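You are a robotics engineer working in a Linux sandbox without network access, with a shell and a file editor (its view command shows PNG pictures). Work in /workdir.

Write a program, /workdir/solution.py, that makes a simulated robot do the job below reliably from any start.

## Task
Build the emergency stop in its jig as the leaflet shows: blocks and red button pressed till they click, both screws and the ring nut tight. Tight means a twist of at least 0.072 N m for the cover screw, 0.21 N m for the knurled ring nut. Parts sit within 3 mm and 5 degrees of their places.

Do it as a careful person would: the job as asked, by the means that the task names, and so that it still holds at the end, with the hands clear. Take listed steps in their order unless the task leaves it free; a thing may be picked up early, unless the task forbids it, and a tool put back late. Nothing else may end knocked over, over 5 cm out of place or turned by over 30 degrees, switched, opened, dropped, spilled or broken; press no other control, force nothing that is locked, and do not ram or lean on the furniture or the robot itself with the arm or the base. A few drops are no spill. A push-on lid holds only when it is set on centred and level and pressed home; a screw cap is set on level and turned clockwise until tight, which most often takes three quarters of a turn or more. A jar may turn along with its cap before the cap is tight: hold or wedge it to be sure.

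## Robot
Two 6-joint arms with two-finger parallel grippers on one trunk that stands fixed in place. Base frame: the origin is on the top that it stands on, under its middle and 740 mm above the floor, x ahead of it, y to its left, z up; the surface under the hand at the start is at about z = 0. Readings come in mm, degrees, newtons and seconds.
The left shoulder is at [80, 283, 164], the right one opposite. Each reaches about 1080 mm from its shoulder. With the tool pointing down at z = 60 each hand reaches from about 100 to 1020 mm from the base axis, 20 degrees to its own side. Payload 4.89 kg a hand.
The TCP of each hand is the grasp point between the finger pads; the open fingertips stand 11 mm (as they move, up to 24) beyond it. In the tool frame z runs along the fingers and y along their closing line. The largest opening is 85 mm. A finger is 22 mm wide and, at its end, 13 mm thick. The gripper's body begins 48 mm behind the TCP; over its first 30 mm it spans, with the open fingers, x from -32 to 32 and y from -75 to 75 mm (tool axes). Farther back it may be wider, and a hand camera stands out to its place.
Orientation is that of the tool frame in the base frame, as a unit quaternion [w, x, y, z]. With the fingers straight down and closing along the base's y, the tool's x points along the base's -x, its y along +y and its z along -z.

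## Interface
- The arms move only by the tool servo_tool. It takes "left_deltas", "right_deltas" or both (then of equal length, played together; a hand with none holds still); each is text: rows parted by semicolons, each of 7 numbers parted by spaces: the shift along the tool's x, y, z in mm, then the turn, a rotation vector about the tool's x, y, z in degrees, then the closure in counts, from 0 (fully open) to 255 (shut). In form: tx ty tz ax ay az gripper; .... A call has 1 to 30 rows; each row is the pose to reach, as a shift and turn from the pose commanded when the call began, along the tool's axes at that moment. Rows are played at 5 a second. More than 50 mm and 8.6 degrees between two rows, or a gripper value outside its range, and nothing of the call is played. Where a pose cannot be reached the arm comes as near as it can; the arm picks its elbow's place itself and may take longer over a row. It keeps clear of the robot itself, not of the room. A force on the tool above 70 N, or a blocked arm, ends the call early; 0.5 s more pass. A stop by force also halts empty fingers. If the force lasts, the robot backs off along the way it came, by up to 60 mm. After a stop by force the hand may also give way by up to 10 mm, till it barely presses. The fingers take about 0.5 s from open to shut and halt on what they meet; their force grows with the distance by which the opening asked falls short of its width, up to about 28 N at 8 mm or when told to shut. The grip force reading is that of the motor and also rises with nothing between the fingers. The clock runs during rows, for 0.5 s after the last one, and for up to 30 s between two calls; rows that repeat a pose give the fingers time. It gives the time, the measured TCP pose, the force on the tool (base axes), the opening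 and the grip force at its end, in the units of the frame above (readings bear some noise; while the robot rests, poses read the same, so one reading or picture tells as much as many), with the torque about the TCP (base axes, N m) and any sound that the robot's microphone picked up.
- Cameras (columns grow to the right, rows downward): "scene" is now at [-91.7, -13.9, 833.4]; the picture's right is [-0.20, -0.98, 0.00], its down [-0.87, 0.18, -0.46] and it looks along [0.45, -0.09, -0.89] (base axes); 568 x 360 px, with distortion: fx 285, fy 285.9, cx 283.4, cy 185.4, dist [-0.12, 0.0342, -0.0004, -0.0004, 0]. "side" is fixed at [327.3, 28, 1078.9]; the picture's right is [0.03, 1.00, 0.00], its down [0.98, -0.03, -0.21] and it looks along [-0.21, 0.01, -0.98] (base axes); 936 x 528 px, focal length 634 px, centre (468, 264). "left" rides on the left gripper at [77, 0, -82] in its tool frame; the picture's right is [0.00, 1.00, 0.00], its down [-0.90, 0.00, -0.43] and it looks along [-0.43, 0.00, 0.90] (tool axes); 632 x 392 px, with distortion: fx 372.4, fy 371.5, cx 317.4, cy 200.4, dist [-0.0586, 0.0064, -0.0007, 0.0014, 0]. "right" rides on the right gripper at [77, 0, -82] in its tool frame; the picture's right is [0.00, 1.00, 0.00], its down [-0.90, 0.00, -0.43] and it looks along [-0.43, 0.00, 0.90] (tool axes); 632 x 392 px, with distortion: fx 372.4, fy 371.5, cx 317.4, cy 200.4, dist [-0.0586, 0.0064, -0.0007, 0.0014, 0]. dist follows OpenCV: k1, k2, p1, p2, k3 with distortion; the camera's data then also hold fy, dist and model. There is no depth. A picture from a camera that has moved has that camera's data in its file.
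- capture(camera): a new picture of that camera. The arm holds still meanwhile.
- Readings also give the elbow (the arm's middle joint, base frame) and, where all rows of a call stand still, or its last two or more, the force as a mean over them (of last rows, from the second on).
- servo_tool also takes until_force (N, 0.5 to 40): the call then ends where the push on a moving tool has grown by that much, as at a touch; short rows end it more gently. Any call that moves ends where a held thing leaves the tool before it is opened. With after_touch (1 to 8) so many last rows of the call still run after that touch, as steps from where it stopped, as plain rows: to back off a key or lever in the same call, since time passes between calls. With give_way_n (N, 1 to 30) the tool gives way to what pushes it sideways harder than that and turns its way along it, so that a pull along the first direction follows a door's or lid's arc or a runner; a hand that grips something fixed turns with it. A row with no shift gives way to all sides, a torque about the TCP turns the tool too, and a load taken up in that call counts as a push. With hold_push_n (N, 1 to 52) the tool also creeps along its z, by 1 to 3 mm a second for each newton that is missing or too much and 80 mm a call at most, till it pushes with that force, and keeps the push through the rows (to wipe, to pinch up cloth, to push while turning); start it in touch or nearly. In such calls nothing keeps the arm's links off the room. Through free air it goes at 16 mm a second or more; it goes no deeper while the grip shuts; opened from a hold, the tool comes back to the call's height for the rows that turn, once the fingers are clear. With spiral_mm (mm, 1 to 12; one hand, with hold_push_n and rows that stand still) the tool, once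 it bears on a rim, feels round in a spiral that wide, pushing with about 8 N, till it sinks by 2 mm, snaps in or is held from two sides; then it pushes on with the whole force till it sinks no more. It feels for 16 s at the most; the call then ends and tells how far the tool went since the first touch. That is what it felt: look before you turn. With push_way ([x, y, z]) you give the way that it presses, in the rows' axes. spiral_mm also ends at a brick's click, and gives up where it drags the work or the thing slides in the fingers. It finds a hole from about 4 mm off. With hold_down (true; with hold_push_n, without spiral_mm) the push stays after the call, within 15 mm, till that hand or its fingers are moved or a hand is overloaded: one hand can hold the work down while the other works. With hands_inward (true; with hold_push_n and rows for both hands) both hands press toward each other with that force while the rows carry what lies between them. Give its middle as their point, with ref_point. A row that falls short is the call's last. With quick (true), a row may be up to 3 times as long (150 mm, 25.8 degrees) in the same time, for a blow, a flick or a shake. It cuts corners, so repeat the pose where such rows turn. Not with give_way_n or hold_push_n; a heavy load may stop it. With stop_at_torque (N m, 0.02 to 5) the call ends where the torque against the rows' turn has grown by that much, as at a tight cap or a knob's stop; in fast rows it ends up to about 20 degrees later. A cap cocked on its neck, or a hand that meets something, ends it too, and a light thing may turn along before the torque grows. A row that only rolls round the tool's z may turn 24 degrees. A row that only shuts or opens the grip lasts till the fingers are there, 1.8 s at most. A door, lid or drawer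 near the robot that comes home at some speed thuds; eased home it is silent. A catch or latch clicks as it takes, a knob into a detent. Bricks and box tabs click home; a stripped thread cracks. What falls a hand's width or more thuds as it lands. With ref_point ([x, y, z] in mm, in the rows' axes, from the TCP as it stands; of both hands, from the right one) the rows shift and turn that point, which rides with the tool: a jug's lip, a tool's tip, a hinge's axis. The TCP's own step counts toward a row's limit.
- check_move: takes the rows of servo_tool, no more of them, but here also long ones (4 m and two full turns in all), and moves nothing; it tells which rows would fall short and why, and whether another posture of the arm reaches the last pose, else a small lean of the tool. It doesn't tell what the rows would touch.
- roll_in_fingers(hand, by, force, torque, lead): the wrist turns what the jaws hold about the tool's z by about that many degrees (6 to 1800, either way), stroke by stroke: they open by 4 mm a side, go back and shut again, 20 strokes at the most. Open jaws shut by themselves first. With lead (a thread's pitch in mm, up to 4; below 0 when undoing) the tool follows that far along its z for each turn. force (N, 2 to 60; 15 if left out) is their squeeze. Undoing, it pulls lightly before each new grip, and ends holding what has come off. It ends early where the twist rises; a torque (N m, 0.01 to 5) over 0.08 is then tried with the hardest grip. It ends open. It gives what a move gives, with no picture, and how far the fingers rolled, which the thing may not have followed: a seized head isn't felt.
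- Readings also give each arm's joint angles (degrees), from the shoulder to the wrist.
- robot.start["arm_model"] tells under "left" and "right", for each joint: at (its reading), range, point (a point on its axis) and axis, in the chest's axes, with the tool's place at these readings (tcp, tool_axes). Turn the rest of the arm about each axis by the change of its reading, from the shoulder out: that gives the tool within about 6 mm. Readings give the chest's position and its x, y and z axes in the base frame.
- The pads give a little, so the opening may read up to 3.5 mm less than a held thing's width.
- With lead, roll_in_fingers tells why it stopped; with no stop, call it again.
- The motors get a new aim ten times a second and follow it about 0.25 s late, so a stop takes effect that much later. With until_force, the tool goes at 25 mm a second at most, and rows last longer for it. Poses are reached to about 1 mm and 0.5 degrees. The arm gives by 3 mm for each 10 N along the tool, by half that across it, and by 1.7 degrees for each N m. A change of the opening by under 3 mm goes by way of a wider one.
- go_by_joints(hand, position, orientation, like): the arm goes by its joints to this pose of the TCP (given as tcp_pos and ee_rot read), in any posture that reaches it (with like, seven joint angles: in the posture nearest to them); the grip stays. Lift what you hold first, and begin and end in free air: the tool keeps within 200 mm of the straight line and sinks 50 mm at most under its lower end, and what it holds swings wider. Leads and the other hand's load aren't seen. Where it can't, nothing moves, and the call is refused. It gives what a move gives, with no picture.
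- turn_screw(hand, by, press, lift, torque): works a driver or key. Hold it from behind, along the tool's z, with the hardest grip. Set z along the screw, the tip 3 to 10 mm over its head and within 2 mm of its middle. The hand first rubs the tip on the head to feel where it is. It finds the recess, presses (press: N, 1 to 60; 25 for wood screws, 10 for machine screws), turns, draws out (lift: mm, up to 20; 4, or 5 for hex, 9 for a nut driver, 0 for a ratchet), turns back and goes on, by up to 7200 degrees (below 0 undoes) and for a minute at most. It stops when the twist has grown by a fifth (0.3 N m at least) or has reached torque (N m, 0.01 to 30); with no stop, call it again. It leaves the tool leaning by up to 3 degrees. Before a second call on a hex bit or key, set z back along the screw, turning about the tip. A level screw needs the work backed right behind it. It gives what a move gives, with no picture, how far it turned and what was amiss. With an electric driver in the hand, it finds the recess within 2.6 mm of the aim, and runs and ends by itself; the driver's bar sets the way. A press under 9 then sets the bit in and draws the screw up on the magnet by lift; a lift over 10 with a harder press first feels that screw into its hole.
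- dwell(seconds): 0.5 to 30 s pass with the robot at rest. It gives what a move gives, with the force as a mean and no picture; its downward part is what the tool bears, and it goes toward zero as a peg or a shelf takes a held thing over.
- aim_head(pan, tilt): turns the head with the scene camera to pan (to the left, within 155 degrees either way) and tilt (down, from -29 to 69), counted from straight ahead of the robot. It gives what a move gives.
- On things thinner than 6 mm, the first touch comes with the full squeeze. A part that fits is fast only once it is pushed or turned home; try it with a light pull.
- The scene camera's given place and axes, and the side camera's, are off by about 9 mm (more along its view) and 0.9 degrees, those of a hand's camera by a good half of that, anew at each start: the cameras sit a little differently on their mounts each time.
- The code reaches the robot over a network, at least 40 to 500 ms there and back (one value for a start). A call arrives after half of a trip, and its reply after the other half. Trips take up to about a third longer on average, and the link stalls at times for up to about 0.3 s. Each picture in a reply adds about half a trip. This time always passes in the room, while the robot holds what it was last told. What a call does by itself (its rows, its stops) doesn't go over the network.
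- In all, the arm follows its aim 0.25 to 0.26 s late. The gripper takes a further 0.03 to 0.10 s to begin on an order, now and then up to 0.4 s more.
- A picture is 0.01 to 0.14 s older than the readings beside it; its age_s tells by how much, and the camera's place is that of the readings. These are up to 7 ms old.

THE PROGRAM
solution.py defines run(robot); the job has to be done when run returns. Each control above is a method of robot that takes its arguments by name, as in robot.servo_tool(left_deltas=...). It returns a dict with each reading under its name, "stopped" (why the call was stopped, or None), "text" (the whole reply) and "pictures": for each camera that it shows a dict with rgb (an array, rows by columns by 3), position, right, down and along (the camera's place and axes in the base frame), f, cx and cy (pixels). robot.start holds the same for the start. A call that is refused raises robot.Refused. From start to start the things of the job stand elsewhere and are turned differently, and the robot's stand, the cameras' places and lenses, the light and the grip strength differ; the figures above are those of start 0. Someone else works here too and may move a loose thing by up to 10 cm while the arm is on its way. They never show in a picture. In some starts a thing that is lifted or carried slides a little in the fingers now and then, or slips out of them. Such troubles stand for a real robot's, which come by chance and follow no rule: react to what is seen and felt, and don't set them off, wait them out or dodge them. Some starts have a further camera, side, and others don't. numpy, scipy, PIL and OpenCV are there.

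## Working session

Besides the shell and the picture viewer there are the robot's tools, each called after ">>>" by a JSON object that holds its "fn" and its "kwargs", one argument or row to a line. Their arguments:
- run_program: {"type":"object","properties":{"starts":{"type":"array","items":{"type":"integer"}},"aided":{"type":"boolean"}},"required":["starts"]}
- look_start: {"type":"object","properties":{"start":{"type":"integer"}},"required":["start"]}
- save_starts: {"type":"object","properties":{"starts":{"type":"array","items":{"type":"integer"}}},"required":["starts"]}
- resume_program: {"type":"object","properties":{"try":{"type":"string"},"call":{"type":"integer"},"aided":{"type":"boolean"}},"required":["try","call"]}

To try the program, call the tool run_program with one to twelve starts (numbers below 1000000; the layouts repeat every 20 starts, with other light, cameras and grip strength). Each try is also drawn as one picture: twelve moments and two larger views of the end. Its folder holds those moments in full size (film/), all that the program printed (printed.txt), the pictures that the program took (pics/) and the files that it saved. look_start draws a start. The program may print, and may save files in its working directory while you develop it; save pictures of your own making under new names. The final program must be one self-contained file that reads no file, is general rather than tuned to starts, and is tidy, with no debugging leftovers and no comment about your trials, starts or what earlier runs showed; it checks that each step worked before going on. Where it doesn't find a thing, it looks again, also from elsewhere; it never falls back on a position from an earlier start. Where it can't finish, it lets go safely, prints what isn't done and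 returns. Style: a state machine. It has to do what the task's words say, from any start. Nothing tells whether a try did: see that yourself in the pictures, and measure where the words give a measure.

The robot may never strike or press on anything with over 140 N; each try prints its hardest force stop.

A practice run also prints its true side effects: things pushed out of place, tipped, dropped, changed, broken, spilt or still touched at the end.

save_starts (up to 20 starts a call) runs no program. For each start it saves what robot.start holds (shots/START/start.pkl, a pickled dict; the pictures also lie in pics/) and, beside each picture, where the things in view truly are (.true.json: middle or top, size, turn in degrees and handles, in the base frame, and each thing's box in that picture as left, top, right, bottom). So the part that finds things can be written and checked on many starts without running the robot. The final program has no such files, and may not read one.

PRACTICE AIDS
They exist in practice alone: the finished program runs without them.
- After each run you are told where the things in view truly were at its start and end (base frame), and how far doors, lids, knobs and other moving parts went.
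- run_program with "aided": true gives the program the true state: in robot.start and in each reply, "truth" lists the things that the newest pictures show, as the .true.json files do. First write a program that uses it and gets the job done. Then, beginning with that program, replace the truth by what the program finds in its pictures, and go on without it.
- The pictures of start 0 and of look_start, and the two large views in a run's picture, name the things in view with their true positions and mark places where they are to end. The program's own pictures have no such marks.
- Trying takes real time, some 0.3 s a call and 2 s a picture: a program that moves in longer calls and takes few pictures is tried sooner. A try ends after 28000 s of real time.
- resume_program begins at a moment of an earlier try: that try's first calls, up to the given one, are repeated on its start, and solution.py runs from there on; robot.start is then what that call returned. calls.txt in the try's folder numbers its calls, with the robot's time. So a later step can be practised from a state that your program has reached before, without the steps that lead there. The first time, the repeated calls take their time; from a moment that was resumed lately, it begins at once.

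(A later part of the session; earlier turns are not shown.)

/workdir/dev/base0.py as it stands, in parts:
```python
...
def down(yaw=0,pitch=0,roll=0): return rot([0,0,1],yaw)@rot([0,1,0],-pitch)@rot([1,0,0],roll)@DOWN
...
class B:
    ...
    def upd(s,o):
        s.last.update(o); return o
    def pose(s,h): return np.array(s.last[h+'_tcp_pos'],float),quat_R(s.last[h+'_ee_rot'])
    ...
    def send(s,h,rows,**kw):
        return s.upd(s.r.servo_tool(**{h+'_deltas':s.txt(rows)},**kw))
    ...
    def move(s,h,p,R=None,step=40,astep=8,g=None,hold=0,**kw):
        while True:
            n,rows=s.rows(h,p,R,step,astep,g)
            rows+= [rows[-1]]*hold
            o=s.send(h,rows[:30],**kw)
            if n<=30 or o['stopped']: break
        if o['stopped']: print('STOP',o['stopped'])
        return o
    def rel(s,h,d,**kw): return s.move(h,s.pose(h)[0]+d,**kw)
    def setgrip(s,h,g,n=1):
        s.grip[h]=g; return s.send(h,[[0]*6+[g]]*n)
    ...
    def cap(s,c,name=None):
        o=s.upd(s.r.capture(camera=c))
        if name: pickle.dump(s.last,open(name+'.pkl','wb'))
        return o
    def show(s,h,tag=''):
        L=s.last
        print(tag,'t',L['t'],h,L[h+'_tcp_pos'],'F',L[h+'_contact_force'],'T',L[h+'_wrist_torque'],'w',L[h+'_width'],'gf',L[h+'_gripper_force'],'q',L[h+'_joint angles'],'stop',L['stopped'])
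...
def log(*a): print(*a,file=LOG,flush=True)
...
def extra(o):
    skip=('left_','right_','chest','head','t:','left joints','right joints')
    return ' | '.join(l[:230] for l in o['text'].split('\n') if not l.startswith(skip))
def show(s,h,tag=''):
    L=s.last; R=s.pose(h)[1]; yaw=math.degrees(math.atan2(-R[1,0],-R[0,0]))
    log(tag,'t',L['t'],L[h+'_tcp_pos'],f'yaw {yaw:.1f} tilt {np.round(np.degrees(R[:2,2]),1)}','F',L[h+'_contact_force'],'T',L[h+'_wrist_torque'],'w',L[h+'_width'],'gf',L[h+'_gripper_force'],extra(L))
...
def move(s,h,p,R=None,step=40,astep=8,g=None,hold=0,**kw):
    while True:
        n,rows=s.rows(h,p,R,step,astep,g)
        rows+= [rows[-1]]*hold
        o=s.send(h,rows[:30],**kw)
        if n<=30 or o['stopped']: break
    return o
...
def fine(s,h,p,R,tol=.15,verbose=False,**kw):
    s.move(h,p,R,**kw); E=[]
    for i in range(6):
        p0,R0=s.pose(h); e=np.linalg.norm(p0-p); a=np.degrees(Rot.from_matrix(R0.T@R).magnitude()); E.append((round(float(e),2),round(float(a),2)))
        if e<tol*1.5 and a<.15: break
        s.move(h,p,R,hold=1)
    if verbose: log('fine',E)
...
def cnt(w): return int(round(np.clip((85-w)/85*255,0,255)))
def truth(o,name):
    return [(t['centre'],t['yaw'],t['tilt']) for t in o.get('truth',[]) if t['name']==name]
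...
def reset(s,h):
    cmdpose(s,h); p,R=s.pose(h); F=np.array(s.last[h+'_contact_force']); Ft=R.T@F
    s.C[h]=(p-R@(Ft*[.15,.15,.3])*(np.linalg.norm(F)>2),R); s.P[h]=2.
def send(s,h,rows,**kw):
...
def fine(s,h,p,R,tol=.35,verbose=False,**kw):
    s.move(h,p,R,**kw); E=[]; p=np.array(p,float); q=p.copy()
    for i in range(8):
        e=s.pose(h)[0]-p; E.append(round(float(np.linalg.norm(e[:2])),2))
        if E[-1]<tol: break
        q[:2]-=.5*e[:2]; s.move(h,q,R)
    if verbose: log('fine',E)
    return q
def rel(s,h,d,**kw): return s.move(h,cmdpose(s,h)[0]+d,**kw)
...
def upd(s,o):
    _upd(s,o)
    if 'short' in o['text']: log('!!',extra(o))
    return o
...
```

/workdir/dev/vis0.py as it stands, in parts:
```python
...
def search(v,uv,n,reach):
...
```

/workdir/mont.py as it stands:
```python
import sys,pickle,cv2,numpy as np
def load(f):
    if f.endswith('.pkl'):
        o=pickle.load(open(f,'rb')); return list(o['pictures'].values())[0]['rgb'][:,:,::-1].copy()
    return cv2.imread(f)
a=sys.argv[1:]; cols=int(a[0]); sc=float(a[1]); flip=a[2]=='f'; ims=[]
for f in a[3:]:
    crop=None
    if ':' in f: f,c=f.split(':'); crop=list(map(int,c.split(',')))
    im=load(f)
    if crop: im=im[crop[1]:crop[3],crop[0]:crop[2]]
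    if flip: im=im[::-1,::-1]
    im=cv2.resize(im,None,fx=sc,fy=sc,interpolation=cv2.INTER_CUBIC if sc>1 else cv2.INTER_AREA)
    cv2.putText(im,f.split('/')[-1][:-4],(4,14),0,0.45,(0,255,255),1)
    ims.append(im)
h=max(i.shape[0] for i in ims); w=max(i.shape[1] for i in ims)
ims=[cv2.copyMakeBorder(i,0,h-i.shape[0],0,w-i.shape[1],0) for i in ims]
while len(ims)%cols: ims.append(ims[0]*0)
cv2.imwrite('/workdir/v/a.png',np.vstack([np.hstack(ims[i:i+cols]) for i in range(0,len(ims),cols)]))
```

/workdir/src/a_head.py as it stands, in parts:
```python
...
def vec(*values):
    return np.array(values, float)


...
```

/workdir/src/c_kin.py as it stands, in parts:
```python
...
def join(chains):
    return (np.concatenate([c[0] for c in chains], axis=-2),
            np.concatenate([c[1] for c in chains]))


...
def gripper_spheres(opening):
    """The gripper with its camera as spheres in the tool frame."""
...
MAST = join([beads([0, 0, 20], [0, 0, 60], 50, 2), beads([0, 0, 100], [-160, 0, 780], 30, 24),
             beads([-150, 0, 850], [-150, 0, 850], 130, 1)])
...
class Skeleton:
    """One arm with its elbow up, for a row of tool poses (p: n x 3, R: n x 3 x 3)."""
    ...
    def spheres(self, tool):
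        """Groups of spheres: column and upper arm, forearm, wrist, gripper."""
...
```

```bash
cd /workdir; cat > t.py <<'E'
exec(open('src/a_head.py').read()+open('src/c_kin.py').read())
import pickle,glob,collections
np.set_printoptions(precision=1,suppress=True,linewidth=170)
BASE={'left':vec(60,420,164),'right':vec(60,-420,164)}
rec=pickle.load(open('runs/010_start6/rec.pkl','rb'))
G=['body']*3+['palm']+['cam']*3+['box']*2+(['knu']*5+['fol']*2+['fin']*8)*2
A=['col']*4+['sho']*4+['upp']*11; W=['w1']*2+['w2']*4+['w3']*4; M=['foot']*2+['pole']*24+['head']
g1=['body','palm','cam','box','knu','fol','fin','w1','w2','w3']; g2=['col','sho','upp','foot','pole']
X=[];Y=[]
for i,(P,R,t,(pl,Rl)) in enumerate(rec):
    m=re.search(r'\(row (\d+): (.*?); short by ([\d.]+)',t)
    if not m or 'meet' not in m[2]: continue
    k=int(m[1])-1
    if k<2: continue
    L=Skeleton('left',BASE['left'],pl[None],Rl[None]).spheres(gripper_spheres(85))[0]
    s=Skeleton('right',BASE['right'],np.array([(P[k]+P[k-1])/2]),R[None]); up,fo,wr,gr=s.spheres(gripper_spheres(50))
    a=join([gr,wr]); la=np.array(G+W); b=join([L,up,(MAST[0][None],MAST[1])]); lb=np.array(A+A+M)
    D=np.linalg.norm(a[0][0][:,None]-b[0][0][None],axis=2)-a[1][:,None]-b[1]
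    X.append([[D[np.ix_(la==u,lb==v)].min() for v in g2] for u in g1])
X=np.array(X)
print(g2)
for u,r,r2 in zip(g1,X.min(0),np.percentile(X,3,axis=0)): print(u,r,r2)
m=np.percentile(X,1.5,axis=0).clip(-60,45); r=(X-m).reshape(len(X),-1); print(np.percentile(r.min(1),[0,10,50,75,90,97,100])); print(collections.Counter((g1[i//5],g2[i%5]) for i in r.argmin(1)))
E
python3 t.py
```

```text
['col', 'sho', 'upp', 'foot', 'pole']
body [29.6 18.1 10.7 15.9 -0.5] [34.6 24.8 35.3 26.8  3.5]
palm [40.  33.6 21.9  8.8  4.7] [41.3 36.7 45.8 19.9  9. ]
cam [  3.8   1.7  -7.5   3.  -16.2] [ 20.7   9.1  23.1  49.9 -11.7]
box [  7.6   0.1 -11.    5.9 -19.5] [ 17.2  13.8  25.8  27.7 -11.3]
knu [  7.9  -8.    8.1 -30.2 -22.3] [ 23.1  -1.9  13.6  -7.2 -13.3]
fol [ 20.3   9.1  24.3 -20.1 -10.6] [35.4 18.2 30.6 -6.9 -6.6]
fin [ 41.3   8.7  29.8 -17.7  -6.4] [47.6 21.  36.1 -1.3 -0.9]
w1 [ 60.6  45.2  16.4 138.5   8.4] [ 63.4  51.3  30.4 156.4  30.3]
w2 [ 60.   44.8   3.7 135.4   4.9] [ 74.8  47.8   8.2 144.6  22.5]
w3 [29.5 25.7 -0.1 70.7  9.8] [41.5 33.7  5.9 81.1 16. ]
[-33.1  -9.9   2.    4.6   7.3  11.8  28.3]
Counter({('cam', 'upp'): 29, ('w2', 'sho'): 28, ('fin', 'upp'): 12, ('w1', 'upp'): 12, ('fin', 'foot'): 9, ('cam', 'col'): 8, ('cam', 'sho'): 7, ('knu', 'col'): 7, ('fol', 'upp'): 7, ('knu', 'upp'): 6, ('w3', 'upp'): 6, ('box', 'upp'): 5, ('w3', 'sho'): 5, ('cam', 'pole'): 4, ('box', 'foot'): 4, ('w3', 'col'): 4, ('w2', 'pole'): 4, ('palm', 'sho'): 3, ('box', 'sho'): 3, ('cam', 'foot'): 3, ('fol', 'foot'): 3, ('knu', 'foot'): 3, ('fin', 'pole'): 3, ('fol', 'sho'): 3, ('body', 'upp'): 3, ('fol', 'col'): 3, ('w1', 'pole'): 3, ('knu', 'sho'): 2, ('knu', 'pole'): 2, ('palm', 'pole'): 2, ('fin', 'col'): 2, ('box', 'col'): 2, ('fol', 'pole'): 1, ('body', 'sho'): 1, ('fin', 'sho'): 1, ('w1',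 'sho'): 1, ('w3', 'pole'): 1, ('box', 'pole'): 1})
```

```bash
cd /workdir; cat > dev/x1.py <<'E'
def run(robot):
    b=B(robot); h='right'; b.grip[h]=cnt(50)
    b.move('left',[400,250,660],down(0))
    R=down(171.6-180); x,y=267.9,244.5
    b.move(h,[200,100,140],down(45),g=cnt(78)); b.move(h,[x,y,100],R); b.fine(h,[x,y,65],R,verbose=True); b.move(h,[x,y,33],R); b.show(h)
    b.setgrip(h,255,2); b.show(h,'grip'); b.move(h,[x,y,110],R); b.show(h,'lift'); b.cap(h,'cov1')
    R=down(90); b.move(h,[130.1,49.9,110],R); q=b.fine(h,[130.1,49.9,92],R,verbose=True); b.cap(h,'cov2')
    b.move(h,[q[0],q[1],55],R,step=2,until_force=6); b.show(h,'touch')
    for i in range(3): b.send(h,[[0,0,1,0,0,0,255]]*2); b.show(h)
    b.setgrip(h,cnt(75),2); b.rel(h,[0,0,70]); o=b.cap(h,'cov3'); log(truth(o,'switch cover'))
    R=down(180); b.move(h,[150,-150,130],R,g=cnt(20)); b.move(h,[90,-150,110],R); b.fine(h,[90,-150,80],R,verbose=True); b.cap(h,'s0'); b.fine(h,[90,-150,64],R,verbose=True)
    b.setgrip(h,255,2); b.show(h,'grip'); b.cap(h,'s1'); b.move(h,[90,-150,100],R,step=8); b.move(h,[120,-140,160],R);b.show(h,'lift'); b.cap(h,'s2')
    b.move(h,[130.1,98.9,160],R); q=b.fine(h,[130.1,98.9,126],R,verbose=True); b.cap(h,'s3')
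    b.move(h,[q[0],q[1],85],R,step=2,until_force=2.5); b.show(h,'touch'); b.cap(h,'s4')
E
cat dev/base0.py dev/x1.py > solution.py
```

```text
(no output)
```

>>> {"fn": "resume_program", "kwargs": {
  "try": "006_start6",
  "call": 165,
  "aided": true
}}

```text
start 6: the program ran to its end; ended at 251 s after 60 calls; force stops 0; side effects: sb cover is still touched; sb screw1 is still touched; picture: runs/011_start6/film.png
truly, at the start (base frame, mm): switch cover middle [268.0, 245.0, 25.0], turned 172.0 degrees; legend ring middle [158.0, -165.0, 44.0], turned -90.0 degrees; contact block middle [226.0, 78.0, 21.0], turned -53.0 degrees; contact block middle [278.0, 158.0, 21.0], turned 64.0 degrees; terminal block middle [302.0, -1.0, 20.0], turned -77.0 degrees; knurled ring nut middle [157.0, -239.0, 36.0], turned 103.0 degrees; mushroom button middle [95.0, -245.0, 38.0], turned 90.0 degrees; leaflet middle [514.0, 145.0, 133.0], turned -77.0 degrees; cross screwdriver middle [253.0, -224.0, 15.0], turned -110.0 degrees; switch case middle [130.0, 49.0, 20.0], turned -90.0 degrees
truly, at the end (base frame, mm): switch cover middle [130.0, 51.0, 55.0], turned -91.0 degrees; legend ring middle [158.0, -165.0, 44.0], turned -90.0 degrees; contact block middle [130.0, 59.0, 31.0], turned -90.0 degrees; contact block middle [130.0, 41.0, 31.0], turned 90.0 degrees; cover screw middle [131.0, 99.0, 51.0], turned 90.0 degrees; knurled ring nut middle [157.0, -239.0, 36.0], turned 103.0 degrees; mushroom button middle [95.0, -245.0, 38.0], turned 90.0 degrees; switch case middle [130.0, 49.0, 20.0], turned -90.0 degrees; cross screwdriver middle [253.0, -224.0, 15.0], turned -110.0 degrees; leaflet middle [514.0, 145.0, 133.0], turned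 -77.0 degrees
```

```bash
cd /workdir; R=$(ls -d runs/* | tail -1); echo $R; cut -c1-180 $R/log.txt | head -30; tail -1 $R/calls.txt;  python3 mont.py 2 0.9 n $R/cov2.pkl $R/cov3.pkl $R/s3.pkl $R/s4.pkl
```

```text
runs/011_start6
fine [1.26, 0.63, 0.63, 0.63, 1.0, 0.28]
 t 192.3 [267.8, 245.1, 33.8] yaw -8.6 tilt [-0.2 -0.1] F [-0.6, -0.2, -0.1] T [0.0, 0.0, -0.01] w 78.0 gf 0.1 
grip t 194.1 [267.4, 245.1, 33.8] yaw -8.6 tilt [-0.2  0. ] F [0.3, -0.2, 0.0] T [0.05, 0.04, 0.0] w 58.3 gf 30.8 
lift t 195.2 [268.7, 243.0, 108.5] yaw -8.6 tilt [-0.2  0. ] F [0.5, -0.2, -0.9] T [0.03, 0.02, 0.03] w 58.3 gf 30.7 
fine [1.44, 0.72, 0.67, 0.67, 0.67, 0.63, 0.72, 0.63]
touch t 211.5 [129.3, 49.8, 63.9] yaw 89.9 tilt [-0.  -0.2] F [0.6, 0.8, 1.0] T [-0.02, 0.02, -0.02] w 58.3 gf 30.8 stopped in row 17 (right hand): the force on the tool changed by
 t 212.6 [130.0, 50.0, 64.0] yaw 89.9 tilt [-0.  -0.2] F [-0.5, -0.3, 3.8] T [0.0, 0.0, 0.01] w 58.3 gf 30.8 
 t 213.7 [130.0, 50.0, 64.0] yaw 89.9 tilt [-0.  -0.2] F [0.0, -0.9, 5.7] T [-0.02, 0.03, 0.0] w 58.3 gf 30.8 
 t 214.8 [129.8, 49.8, 64.0] yaw 89.9 tilt [-0.  -0.2] F [1.5, 1.5, 7.5] T [-0.05, 0.07, 0.0] w 58.3 gf 30.4 
[([130.0, 50.0, 55.0], -90.0, 0)]
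fine [0.71, 0.63, 0.54, 0.4, 0.61, 0.61, 0.3]
fine [0.45, 0.4, 1.21, 0.1]
grip t 234.3 [89.9, -149.9, 64.1] yaw 179.8 tilt [0.2 0.3] F [0.4, 0.9, -0.1] T [-0.03, -0.02, 0.0] w 9.1 gf 31.0 
lift t 237.4 [120.0, -140.8, 160.8] yaw 179.8 tilt [-0.2 -0.2] F [-0.1, -0.1, -0.2] T [0.01, 0.0, 0.02] w 9.1 gf 30.9 
fine [1.62, 0.67, 1.79, 0.85, 0.85, 0.22]
touch t 250.3 [130.5, 99.4, 87.9] yaw -179.8 tilt [0. 0.] F [0.2, 0.8, 0.7] T [-0.02, -0.04, -0.04] w 9.1 gf 30.9 stopped in row 21 (right hand): the force on the tool changed by a
225 250.5 s capture
```

View /workdir/v/a.png

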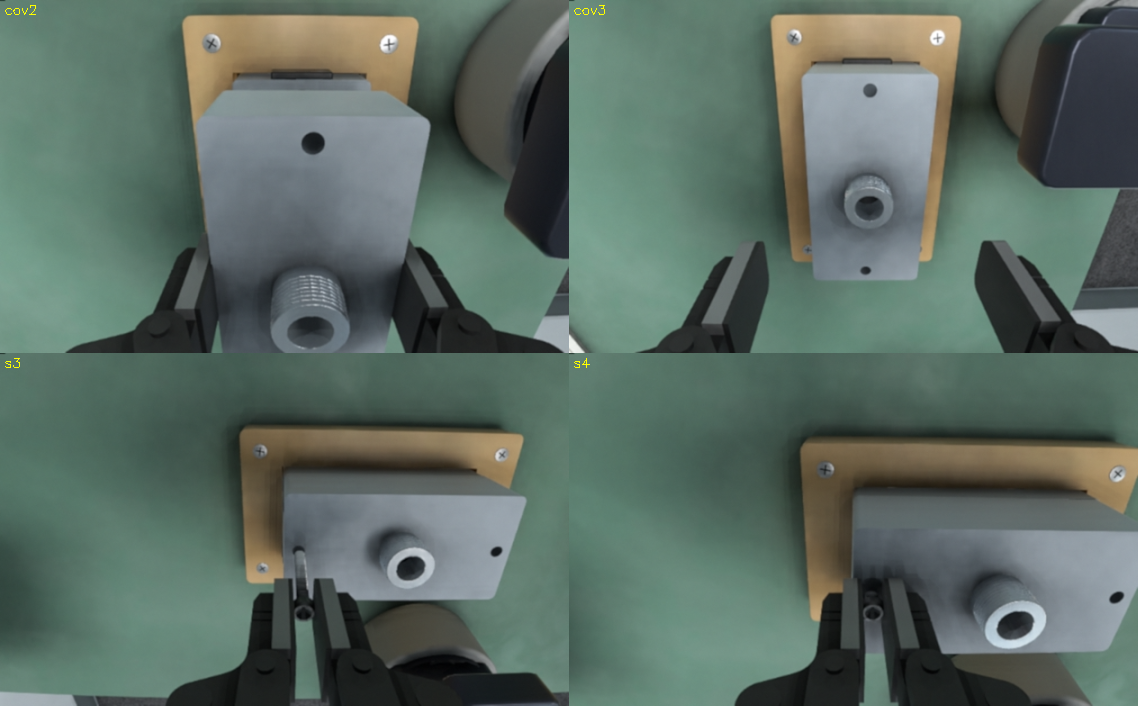

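```bash
cd /workdir; cat > dev/x1.py <<'E'
def run(robot):
    b=B(robot); h='right'; b.grip[h]=255; R=down(180)
    b.setgrip(h,cnt(18),3); o=b.cap(h,'a0'); log(truth(o,'cover screw'),truth(o,'switch cover'))
    b.fine(h,[130.2,99.2,92.5],R,verbose=True); b.show(h)
    o=b.upd(robot.roll_in_fingers(hand=h,by=720,force=15,torque=0.1,lead=0.8)); log(extra(o)); log([k for k in o if not k.startswith(('left_','right_'))]); b.show(h); reset(b,h)
    o=b.cap(h,'a1'); log(truth(o,'cover screw'),truth(o,'switch cover'))
    for i in range(3):
        o=b.upd(robot.roll_in_fingers(hand=h,by=720,force=15,torque=0.1,lead=0.8)); b.show(h); reset(b,h)
        o=b.cap(h,f'a{i+2}'); log(truth(o,'cover screw'),truth(o,'switch cover'))
E
cat dev/base0.py dev/x1.py > solution.py; sed -i 's/l\[:230\]/l[:500]/' dev/base0.py solution.py
```

```text
(no output)
```

>>> {"fn": "resume_program", "kwargs": {
  "try": "011_start6",
  "call": 225,
  "aided": true
}}

```text
start 6: the program ran to its end; ended at 400 s after 11 calls; force stops 0; side effects: sb cover is still touched; picture: runs/012_start6/film.png
truly, at the start (base frame, mm): switch cover middle [268.0, 245.0, 25.0], turned 172.0 degrees; legend ring middle [158.0, -165.0, 44.0], turned -90.0 degrees; contact block middle [226.0, 78.0, 21.0], turned -53.0 degrees; contact block middle [278.0, 158.0, 21.0], turned 64.0 degrees; terminal block middle [302.0, -1.0, 20.0], turned -77.0 degrees; knurled ring nut middle [157.0, -239.0, 36.0], turned 103.0 degrees; mushroom button middle [95.0, -245.0, 38.0], turned 90.0 degrees; leaflet middle [514.0, 145.0, 133.0], turned -77.0 degrees; cross screwdriver middle [253.0, -224.0, 15.0], turned -110.0 degrees; switch case middle [130.0, 49.0, 20.0], turned -90.0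 degrees
truly, at the end (base frame, mm): switch cover middle [130.0, 49.0, 55.0], turned -91.0 degrees; legend ring middle [158.0, -165.0, 44.0], turned -90.0 degrees; contact block middle [130.0, 59.0, 31.0], turned -90.0 degrees; contact block middle [130.0, 41.0, 31.0], turned 90.0 degrees; cover screw middle [130.0, 99.0, 46.0], turned 78.0 degrees; knurled ring nut middle [157.0, -239.0, 36.0], turned 103.0 degrees; mushroom button middle [95.0, -245.0, 38.0], turned 90.0 degrees; switch case middle [130.0, 48.0, 20.0], turned -91.0 degrees; cross screwdriver middle [253.0, -224.0, 15.0], turned -110.0 degrees; leaflet middle [514.0, 145.0, 133.0], turned -77.0 degrees
```

```bash
cd /workdir; R=$(ls -d runs/* | tail -1); echo $R; cut -c1-700 $R/log.txt | head -30; tail -1 $R/calls.txt
```

```text
runs/012_start6
[([130.0, 99.0, 51.0], 90.0, 0)] [([130.0, 50.0, 55.0], -90.0, 0)]
fine [0.22]
 t 252.6 [130.4, 99.1, 92.3] yaw 179.8 tilt [0.  0.1] F [0.0, 0.7, -0.1] T [0.01, 0.01, -0.03] w 17.8 gf 0.0 
fingers rolled: 720.0 | strokes: 5
['stopped', 'text', 't', 'chest position', 'chest axes', 'head pan, tilt', 'fingers rolled', 'strokes', 'truth', 'pictures']
 t 292.1 [130.3, 99.5, 90.3] yaw 0.2 tilt [-0.2 -0.3] F [0.0, 0.3, 0.8] T [0.03, -0.06, -0.04] w 14.7 gf 0.0 fingers rolled: 720.0 | strokes: 5
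[([130.0, 99.0, 49.0], 91.0, 0)] [([130.0, 51.0, 55.0], -90.0, 0)]
 t 339.3 [130.2, 99.3, 88.2] yaw 0.2 tilt [-0.6 -0.5] F [0.1, 0.4, 0.5] T [0.01, 0.01, -0.02] w 14.7 gf 0.1 fingers rolled: 720.0 | strokes: 5
[([130.0, 99.0, 48.0], 91.0, 0)] [([130.0, 51.0, 55.0], -90.0, 0)]
 t 386.9 [129.7, 99.2, 88.1] yaw -0.1 tilt [-0.9 -0.6] F [0.8, 0.0, -0.5] T [0.02, 0.0, -0.02] w 14.7 gf 0.0 fingers rolled: 720.0 | strokes: 5
[([130.0, 99.0, 46.0], 93.0, 0)] [([129.0, 50.0, 55.0], -90.0, 0)]
 t 400.1 [129.8, 99.9, 88.7] yaw -44.4 tilt [-0.8 -0.5] F [-0.1, -0.7, 0.6] T [0.02, 0.0, -0.02] w 15.4 gf 0.1 fingers rolled: 29.0 | strokes: 2 | stopped: the twist at the wrist rose to the torque asked for
[([130.0, 99.0, 46.0], 78.0, 0)] [([130.0, 49.0, 55.0], -91.0, 0)]
236 400.3 s capture
```

```bash
cd /workdir; tail -12 runs/012_start6/calls.txt; cat > dev/x1.py <<'E'
def run(robot):
    b=B(robot); h='right'; b.grip[h]=cnt(16)
    b.move(h,[130.1,99.2,92],down(30)); b.fine(h,[130.1,99.2,89.0],down(60),verbose=True); b.show(h)
    b.setgrip(h,255,3); b.show(h,'grip')
    for i in range(36):
        b.send(h,[[0,0,0,0,0,3,255]]); T=[]
        for k in range(3): o=b.upd(robot.dwell(seconds=.5)); T.append(o[h+'_wrist_torque'][2])
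        R=b.pose(h)[1]; log(i,round(math.degrees(math.atan2(-R[1,0],-R[0,0])),1),b.last[h+'_tcp_pos'][2],T,o[h+'_contact_force'],o[h+'_width'],truth(o,'cover screw')[0][1],truth(o,'switch cover')[0][1],extra(o))
E
cat dev/base0.py dev/x1.py > solution.py
```

```text
225 249.8 s capture
226 251.4 s servo_tool
227 251.6 s capture
228 252.6 s servo_tool
229 292.1 s roll_in_fingers
230 292.4 s capture
231 339.3 s roll_in_fingers
232 339.5 s capture
233 386.9 s roll_in_fingers
234 387.1 s capture
235 400.1 s roll_in_fingers
236 400.3 s capture
```

>>> {"fn": "resume_program", "kwargs": {
  "try": "012_start6",
  "call": 234,
  "aided": true
}}

```text
start 6: the program ran to its end; ended at 558 s after 154 calls; force stops 0; side effects: sb screw1 is still touched; picture: runs/013_start6/film.png
truly, at the start (base frame, mm): switch cover middle [268.0, 245.0, 25.0], turned 172.0 degrees; legend ring middle [158.0, -165.0, 44.0], turned -90.0 degrees; contact block middle [226.0, 78.0, 21.0], turned -53.0 degrees; contact block middle [278.0, 158.0, 21.0], turned 64.0 degrees; terminal block middle [302.0, -1.0, 20.0], turned -77.0 degrees; knurled ring nut middle [157.0, -239.0, 36.0], turned 103.0 degrees; mushroom button middle [95.0, -245.0, 38.0], turned 90.0 degrees; leaflet middle [514.0, 145.0, 133.0], turned -77.0 degrees; cross screwdriver middle [253.0, -224.0, 15.0], turned -110.0 degrees; switch case middle [130.0, 49.0, 20.0], turned -90.0 degrees
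truly, at the end (base frame, mm): switch cover middle [130.0, 49.0, 55.0], turned -90.0 degrees; legend ring middle [158.0, -165.0, 44.0], turned -90.0 degrees; cover screw middle [130.0, 99.0, 46.0], turned 72.0 degrees; knurled ring nut middle [157.0, -239.0, 36.0], turned 103.0 degrees; mushroom button middle [95.0, -245.0, 38.0], turned 90.0 degrees; switch case middle [130.0, 48.0, 20.0], turned -90.0 degrees; cross screwdriver middle [253.0, -224.0, 15.0], turned -110.0 degrees; leaflet middle [514.0, 145.0, 133.0], turned -77.0 degrees
```

```bash
cd /workdir; R=$(ls -d runs/* | tail -1); echo $R; cut -c1-200 $R/log.txt | head -40; tail -1 $R/calls.txt
```

```text
runs/013_start6
fine [0.36, 0.41, 0.41, 0.67, 0.67, 0.67, 1.08, 0.28]
 t 394.7 [130.3, 99.4, 89.1] yaw 60.1 tilt [-0.1  0.2] F [0.0, 0.6, -0.5] T [0.04, -0.01, 0.0] w 16.0 gf 0.1 
grip t 396.1 [130.3, 99.5, 89.1] yaw 60.1 tilt [-0.1  0.2] F [0.3, -1.1, -0.3] T [0.02, -0.03, 0.02] w 8.7 gf 31.2 
0 56.8 89.1 [-0.01, 0.01, -0.01] [1.1, 0.3, 0.2] 8.7 89.0 -90.0 
1 53.9 89.1 [0.01, 0.03, 0.02] [0.1, -0.3, -0.6] 8.7 86.0 -90.0 
2 51.1 89.1 [0.05, -0.03, 0.01] [-0.4, 0.2, -0.4] 8.7 83.0 -90.0 
3 47.9 89.1 [0.05, 0.04, 0.03] [-0.3, 0.0, 0.0] 8.7 80.0 -90.0 
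4 44.9 89.1 [0.05, 0.06, -0.02] [0.3, -0.5, 0.5] 8.7 79.0 -90.0 
5 41.9 89.1 [0.02, 0.03, 0.03] [0.5, -0.2, 1.0] 8.7 77.0 -90.0 
6 39.2 89.1 [0.02, 0.01, 0.05] [0.0, -0.4, 0.1] 8.7 77.0 -90.0 
7 36.0 89.2 [0.04, 0.01, 0.06] [1.4, 0.5, 0.9] 8.7 76.0 -90.0 
8 32.9 89.3 [0.06, 0.02, 0.05] [-0.2, -1.1, 0.7] 8.7 76.0 -90.0 
9 30.0 89.2 [0.04, -0.01, 0.03] [1.1, -0.3, -0.6] 8.7 76.0 -90.0 
10 26.9 89.2 [0.04, -0.01, 0.04] [0.2, 0.3, -0.9] 8.7 76.0 -90.0 
11 23.7 89.1 [-0.02, 0.02, -0.01] [1.0, -2.5, 1.4] 8.7 76.0 -90.0 
12 21.0 89.1 [-0.02, 0.01, 0.01] [0.4, 0.4, -0.2] 8.7 76.0 -90.0 
13 18.1 89.1 [-0.01, 0.0, 0.0] [-1.1, 0.2, -0.5] 8.7 76.0 -90.0 
14 14.9 89.2 [0.02, -0.02, 0.0] [0.4, 0.2, 0.5] 8.7 76.0 -90.0 
15 12.0 89.1 [0.04, 0.03, 0.0] [1.3, -0.3, -0.3] 8.7 76.0 -90.0 
16 9.1 89.1 [0.01, 0.07, 0.06] [-0.5, -0.8, 0.3] 8.7 75.0 -90.0 
17 6.1 89.0 [0.05, -0.01, 0.02] [0.9, -0.3, 0.2] 8.7 75.0 -90.0 
18 3.1 89.0 [0.02, 0.02, 0.04] [0.1, 0.4, 1.2] 8.7 75.0 -90.0 
19 0.1 89.0 [0.01, 0.01, 0.01] [0.0, -1.2, 1.1] 8.7 74.0 -90.0 
20 -3.0 89.0 [0.0, 0.0, 0.04] [-0.4, -0.3, 0.2] 8.7 74.0 -90.0 
21 -6.0 89.0 [0.01, 0.02, 0.01] [-0.2, 0.4, -0.2] 8.7 74.0 -90.0 
22 -8.9 89.0 [-0.02, 0.0, 0.01] [-0.3, 0.2, -0.1] 8.7 73.0 -90.0 
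23 -12.0 89.4 [0.03, 0.01, 0.0] [-0.2, -0.7, 0.6] 8.7 73.0 -90.0 
24 -14.9 89.0 [0.01, 0.03, 0.03] [0.4, -0.1, -0.6] 8.7 73.0 -91.0 
25 -17.9 89.0 [0.02, 0.04, 0.0] [0.2, 0.8, -1.0] 8.7 73.0 -90.0 
26 -21.0 89.1 [0.01, 0.01, -0.01] [-0.1, 0.2, -0.2] 8.7 73.0 -90.0 
27 -24.1 88.8 [0.0, -0.01, 0.01] [-0.1, 0.6, 0.0] 8.7 73.0 -91.0 
28 -27.0 88.8 [0.02, 0.02, 0.01] [0.7, 0.3, -0.4] 8.7 73.0 -91.0 
29 -29.9 88.8 [-0.03, 0.02, 0.01] [0.3, 0.3, -0.2] 8.7 72.0 -91.0 
30 -32.9 89.4 [0.04, -0.04, -0.01] [-0.7, 0.4, 0.1] 8.7 72.0 -91.0 
31 -35.9 88.7 [0.01, -0.06, -0.05] [-0.2, 0.6, -0.3] 8.7 72.0 -91.0 
32 -39.0 88.8 [-0.01, -0.04, -0.02] [-0.3, 0.1, -0.2] 8.7 73.0 -90.0 
33 -42.1 88.8 [0.02, 0.02, 0.0] [-0.7, -0.2, 0.3] 8.7 73.0 -90.0 
34 -44.9 88.7 [0.02, -0.01, 0.04] [0.2, -0.4, 0.5] 8.7 73.0 -90.0 
35 -48.2 89.0 [0.03, 0.05, 0.08] [-0.1, -0.5, 0.0] 8.7 72.0 -90.0 
388 558.4 s dwell
```

```bash
cd /workdir && ls -la . src dev runs | head -100 && cat src/a_head.py src/c_kin.py
```

```text
.:
total 56
drwxr-xr-x  9 agent agent 4096 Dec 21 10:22 .
drwxr-xr-x 22 root  root  4096 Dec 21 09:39 ..
drwxr-xr-x  2 agent agent 4096 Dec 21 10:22 dev
-rw-r--r--  1 agent agent  931 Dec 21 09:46 mont.py
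drwxr-xr-x  2 agent agent 4096 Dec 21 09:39 pics
drwxr-xr-x 14 agent agent 4096 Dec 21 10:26 runs
drwxr-xr-x 22 agent agent 4096 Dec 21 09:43 shots
-rw-r--r--  1 agent agent 6206 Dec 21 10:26 solution.py
drwxr-xr-x  2 agent agent 4096 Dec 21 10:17 src
drwxr-xr-x  3 agent agent 4096 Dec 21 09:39 start0
-rw-r--r--  1 agent agent 1476 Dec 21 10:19 t.py
-rw-r--r--  1 agent agent  651 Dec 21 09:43 tab.py
drwxr-xr-x  2 agent agent 4096 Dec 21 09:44 v

dev:
total 40
drwxr-xr-x 2 agent agent 4096 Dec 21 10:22 .
drwxr-xr-x 9 agent agent 4096 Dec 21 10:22 ..
-rw-r--r-- 1 agent agent 5628 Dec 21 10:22 base0.py
-rw-r--r-- 1 agent agent  176 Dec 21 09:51 e3.npy
-rw-r--r-- 1 agent agent  176 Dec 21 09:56 e_r3.npy
-rw-r--r-- 1 agent agent  176 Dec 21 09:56 e_r4.npy
-rw-r--r-- 1 agent agent 5505 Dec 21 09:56 vis0.py
-rw-r--r-- 1 agent agent  578 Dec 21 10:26 x1.py

runs:
total 56
drwxr-xr-x 14 agent agent 4096 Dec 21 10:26 .
drwxr-xr-x  9 agent agent 4096 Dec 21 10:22 ..
drwxr-xr-x  4 agent agent 4096 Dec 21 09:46 002_start0
drwxr-xr-x  4 agent agent 4096 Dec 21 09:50 003_start0
drwxr-xr-x  4 agent agent 4096 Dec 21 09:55 004_start6
drwxr-xr-x  4 agent agent 4096 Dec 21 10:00 005_start6
drwxr-xr-x  4 agent agent 4096 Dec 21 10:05 006_start6
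drwxr-xr-x  4 agent agent 4096 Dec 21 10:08 007_start6
drwxr-xr-x  4 agent agent 4096 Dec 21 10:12 008_start6
drwxr-xr-x  4 agent agent 4096 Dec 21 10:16 009_start6
drwxr-xr-x  4 agent agent 4096 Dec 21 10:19 010_start6
drwxr-xr-x  4 agent agent 4096 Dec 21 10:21 011_start6
drwxr-xr-x  4 agent agent 4096 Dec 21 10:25 012_start6
drwxr-xr-x  4 agent agent 4096 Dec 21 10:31 013_start6

src:
total 20
drwxr-xr-x 2 agent agent 4096 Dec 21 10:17 .
drwxr-xr-x 9 agent agent 4096 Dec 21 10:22 ..
-rw-r--r-- 1 agent agent 2214 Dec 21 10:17 a_head.py
-rw-r--r-- 1 agent agent 5610 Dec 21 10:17 c_kin.py
"""Builds an emergency stop in its jig with a two-armed robot.

The job is a state machine (class Job) that follows the leaflet: two contact
blocks, the terminal block, the cover, two screws, the legend ring, the ring
nut and the red button.  Lengths are in mm, angles in degrees, forces in N.
"""
import itertools
import math
import re
from dataclasses import dataclass, field

import cv2
import numpy as np
from scipy.ndimage import gaussian_filter1d
from scipy.spatial.transform import Rotation


class Failed(Exception):
    """A step did not work."""


class Blocked(Failed):
    """The arm has no clear way to a pose."""


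# ---------------------------------------------------------------- geometry

UP = np.array([0.0, 0.0, 1.0])


def vec(*values):
    return np.array(values, float)


def unit(v):
    return v / np.maximum(np.linalg.norm(v, axis=-1, keepdims=True), 1e-9)


def wrap(angle, period=360.0):
    return (angle + period / 2) % period - period / 2


def turn(rotvec):
    return Rotation.from_rotvec(rotvec, degrees=True).as_matrix()


def rotvec_of(matrix):
    return Rotation.from_matrix(matrix).as_rotvec(degrees=True)


@dataclass
class Pose:
    """A rigid placement: axes R (columns) and origin p."""
    p: np.ndarray
    R: np.ndarray

    def __matmul__(self, other):
        return Pose(self.p + self.R @ other.p, self.R @ other.R)

    def inv(self):
        return Pose(-self.R.T @ self.p, self.R.T)

    def apply(self, points):
        return np.asarray(points, float) @ self.R.T + self.p

    def shifted(self, shift):
        return Pose(self.p + shift, self.R)

    def raised(self, height):
        return self.shifted(height * UP)

    @property
    def yaw(self):
        return math.degrees(math.atan2(self.R[1, 0], self.R[0, 0]))

    @property
    def tilt(self):
        return math.degrees(math.acos(np.clip(self.R[2, 2], -1, 1)))


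def upright(x=0.0, y=0.0, z=0.0, yaw=0.0):
    return Pose(vec(x, y, z), turn([0, 0, yaw]))


def pointing_down(p, yaw=0.0, lean=0.0):
    """A tool pose; lean > 0 swings the fingertips away from the camera."""
    axes = turn([0, 0, yaw]) @ turn([0, -lean, 0]) @ np.diag([-1.0, 1.0, -1.0])
    return Pose(np.array(p, float), axes)


# ------------------------------------------------- arm model and obstacles

SIDE = {"left": 1, "right": -1}
OTHER = {"left": "right", "right": "left"}
UPPER_ARM, FOREARM, WRIST_STEP, TOOL_LENGTH = 425.0, 392.0, 100.0, 242.0
UPPER_ARM_OFFSET, FOREARM_OFFSET, WRIST_OFFSET = 138.0, 7.0, 134.0
ROLL_LIMIT = 172.0
ROOM = (vec(-300, -745, -5), vec(715, 745, 1300))


def beads(a, b, radius, count):
    """Spheres along a link; a and b may hold one point for each pose."""
    share = np.linspace(0, 1, count)[:, None]
    a, b = np.asarray(a, float)[..., None, :], np.asarray(b, float)[..., None, :]
    return a + (b - a) * share, np.full(count, float(radius))


def join(chains):
    return (np.concatenate([c[0] for c in chains], axis=-2),
            np.concatenate([c[1] for c in chains]))


def fingertip(opening):
    """How far the fingertips stand beyond the TCP."""
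    return float(np.interp(opening, [0, 20, 42, 58, 72, 85], [24, 24.2, 22.3, 19.5, 15.8, 11]))


def gripper_spheres(opening):
    """The gripper with its camera as spheres in the tool frame."""
    tip, pad = fingertip(opening), opening / 2
    chains = [beads([0, 0, -140], [0, 0, -95], 40, 3), beads([0, 0, -70], [0, 0, -70], 30, 1),
              beads([40, 0, -110], [79, 0, -92], 19, 3), beads([-42, 0, -102], [-42, 0, -82], 20, 2)]
    for s in (1, -1):
        chains += [beads([0, s * 30, -68], [0, s * 58, -74], 20, 3),
                   beads([0, s * 60, -58], [0, s * 62, -44], 17, 2),
                   beads([0, s * (pad + 17), tip - 42], [0, s * (pad + 24), tip - 52], 15, 2)]
        for x in (5, -5):
            chains.append(beads([x, s * (pad + 6), tip - 6], [x, s * (pad + 7), tip - 30], 7, 4))
    return join(chains)


def gap(a, b):
    """Least distance between two sets of spheres, for each pose."""
    d = a[0][..., :, None, :] - b[0][..., None, :, :]
    d = np.sqrt(np.einsum("...k,...k->...", d, d)) - a[1][:, None] - b[1]
    return d.min(axis=(-1, -2))


@dataclass
class Box:
    """An obstacle: pose of its middle, half sizes, radius of its upright edges."""
    pose: Pose
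    half: np.ndarray
    rounding: float = 0.0

    def gap(self, spheres):
        q = np.abs((spheres[0] - self.pose.p) @ self.pose.R) - self.half
        q[..., :2] += self.rounding
        flat = (np.linalg.norm(np.maximum(q[..., :2], 0), axis=-1)
                + np.minimum(q[..., :2].max(-1), 0) - self.rounding)
        d = np.stack([flat, q[..., 2]], axis=-1)
        d = np.linalg.norm(np.maximum(d, 0), axis=-1) + np.minimum(d.max(-1), 0)
        return (d - spheres[1]).min(-1)


MAST = join([beads([0, 0, 20], [0, 0, 60], 50, 2), beads([0, 0, 100], [-160, 0, 780], 30, 24),
             beads([-150, 0, 850], [-150, 0, 850], 130, 1)])
MAST_BAR = Box(upright(-30, 0, 103), vec(109, 25, 10))


class Skeleton:
    """One arm with its elbow up, for a row of tool poses (p: n x 3, R: n x 3 x 3)."""

    def __init__(self, hand, base, p, R):
        s, z_tool = SIDE[hand], R[:, :, 2]
        self.base, self.p, self.R = base, p, R
        self.wrist3 = p - TOOL_LENGTH * z_tool
        d = self.wrist3 - base
        radius = np.hypot(d[:, 0], d[:, 1])
        heading = np.arctan2(d[:, 1], d[:, 0]) + s * np.arcsin(np.minimum(WRIST_OFFSET / radius, 1))
        ahead = np.c_[np.cos(heading), np.sin(heading), 0 * heading]
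        self.aside = s * np.c_[np.sin(heading), -np.cos(heading), 0 * heading]
        step = unit(s * np.cross(self.aside, z_tool))
        self.wrist2 = self.wrist3 - WRIST_STEP * step
        self.wrist1 = self.wrist2 - WRIST_OFFSET * self.aside
        out, up = ((self.wrist1 - base) * ahead).sum(1), self.wrist1[:, 2] - base[2]
        span = np.clip(np.hypot(out, up), 40, UPPER_ARM + FOREARM)
        shoulder = np.arctan2(out, up) - np.arccos(np.clip(
            (span**2 + UPPER_ARM**2 - FOREARM**2) / (2 * span * UPPER_ARM), -1, 1))
        self.elbow = base + UPPER_ARM * (np.sin(shoulder)[:, None] * ahead + np.cos(shoulder)[:, None] * UP)
        self.heading = np.degrees(heading)
        self.roll = np.degrees(np.arctan2((np.cross(step, R[:, :, 0]) * z_tool).sum(1),
                                          -(step * R[:, :, 0]).sum(1)))
        self.reachable = ((radius > WRIST_OFFSET + 25) & (span > 135) & (span < 805)
                          & (np.degrees(shoulder) > -90) & (np.abs(self.roll) < ROLL_LIMIT)
                          & (np.abs(self.heading) < 160) & (np.abs((self.aside * z_tool).sum(1)) < 0.9))

    def spheres(self, tool):
        """Groups of spheres: column and upper arm, forearm, wrist, gripper."""
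        side, base, z_tool = self.aside, np.broadcast_to(self.base, self.p.shape), self.R[:, :, 2]
        upper = join([beads(base - 120 * UP, base + 15 * UP, 62, 4),
                      beads(base + 50 * side, base + 152 * side, 62, 4),
                      beads(base + UPPER_ARM_OFFSET * side, self.elbow + UPPER_ARM_OFFSET * side, 52, 11)])
        fore = join([beads(self.elbow + 25 * side, self.elbow + 148 * side, 58, 4),
                     beads(self.elbow + FOREARM_OFFSET * side, self.wrist1 + FOREARM_OFFSET * side, 41, 12),
                     beads(self.wrist1 - 14 * side, self.wrist1 + 50 * side, 42, 3)])
        step = unit(self.wrist3 - self.wrist2)
        wrist = join([beads(self.wrist2 - 50 * side, self.wrist2, 42, 2),
                      beads(self.wrist2 - 12 * step, self.wrist3, 42, 4),
                      beads(self.wrist3 - 20 * z_tool, self.wrist3 + 75 * z_tool, 42, 4)])
        gripper = (self.p[:, None] + tool[0] @ self.R.transpose(0, 2, 1), tool[1])
        return upper, fore, wrist, gripper
```

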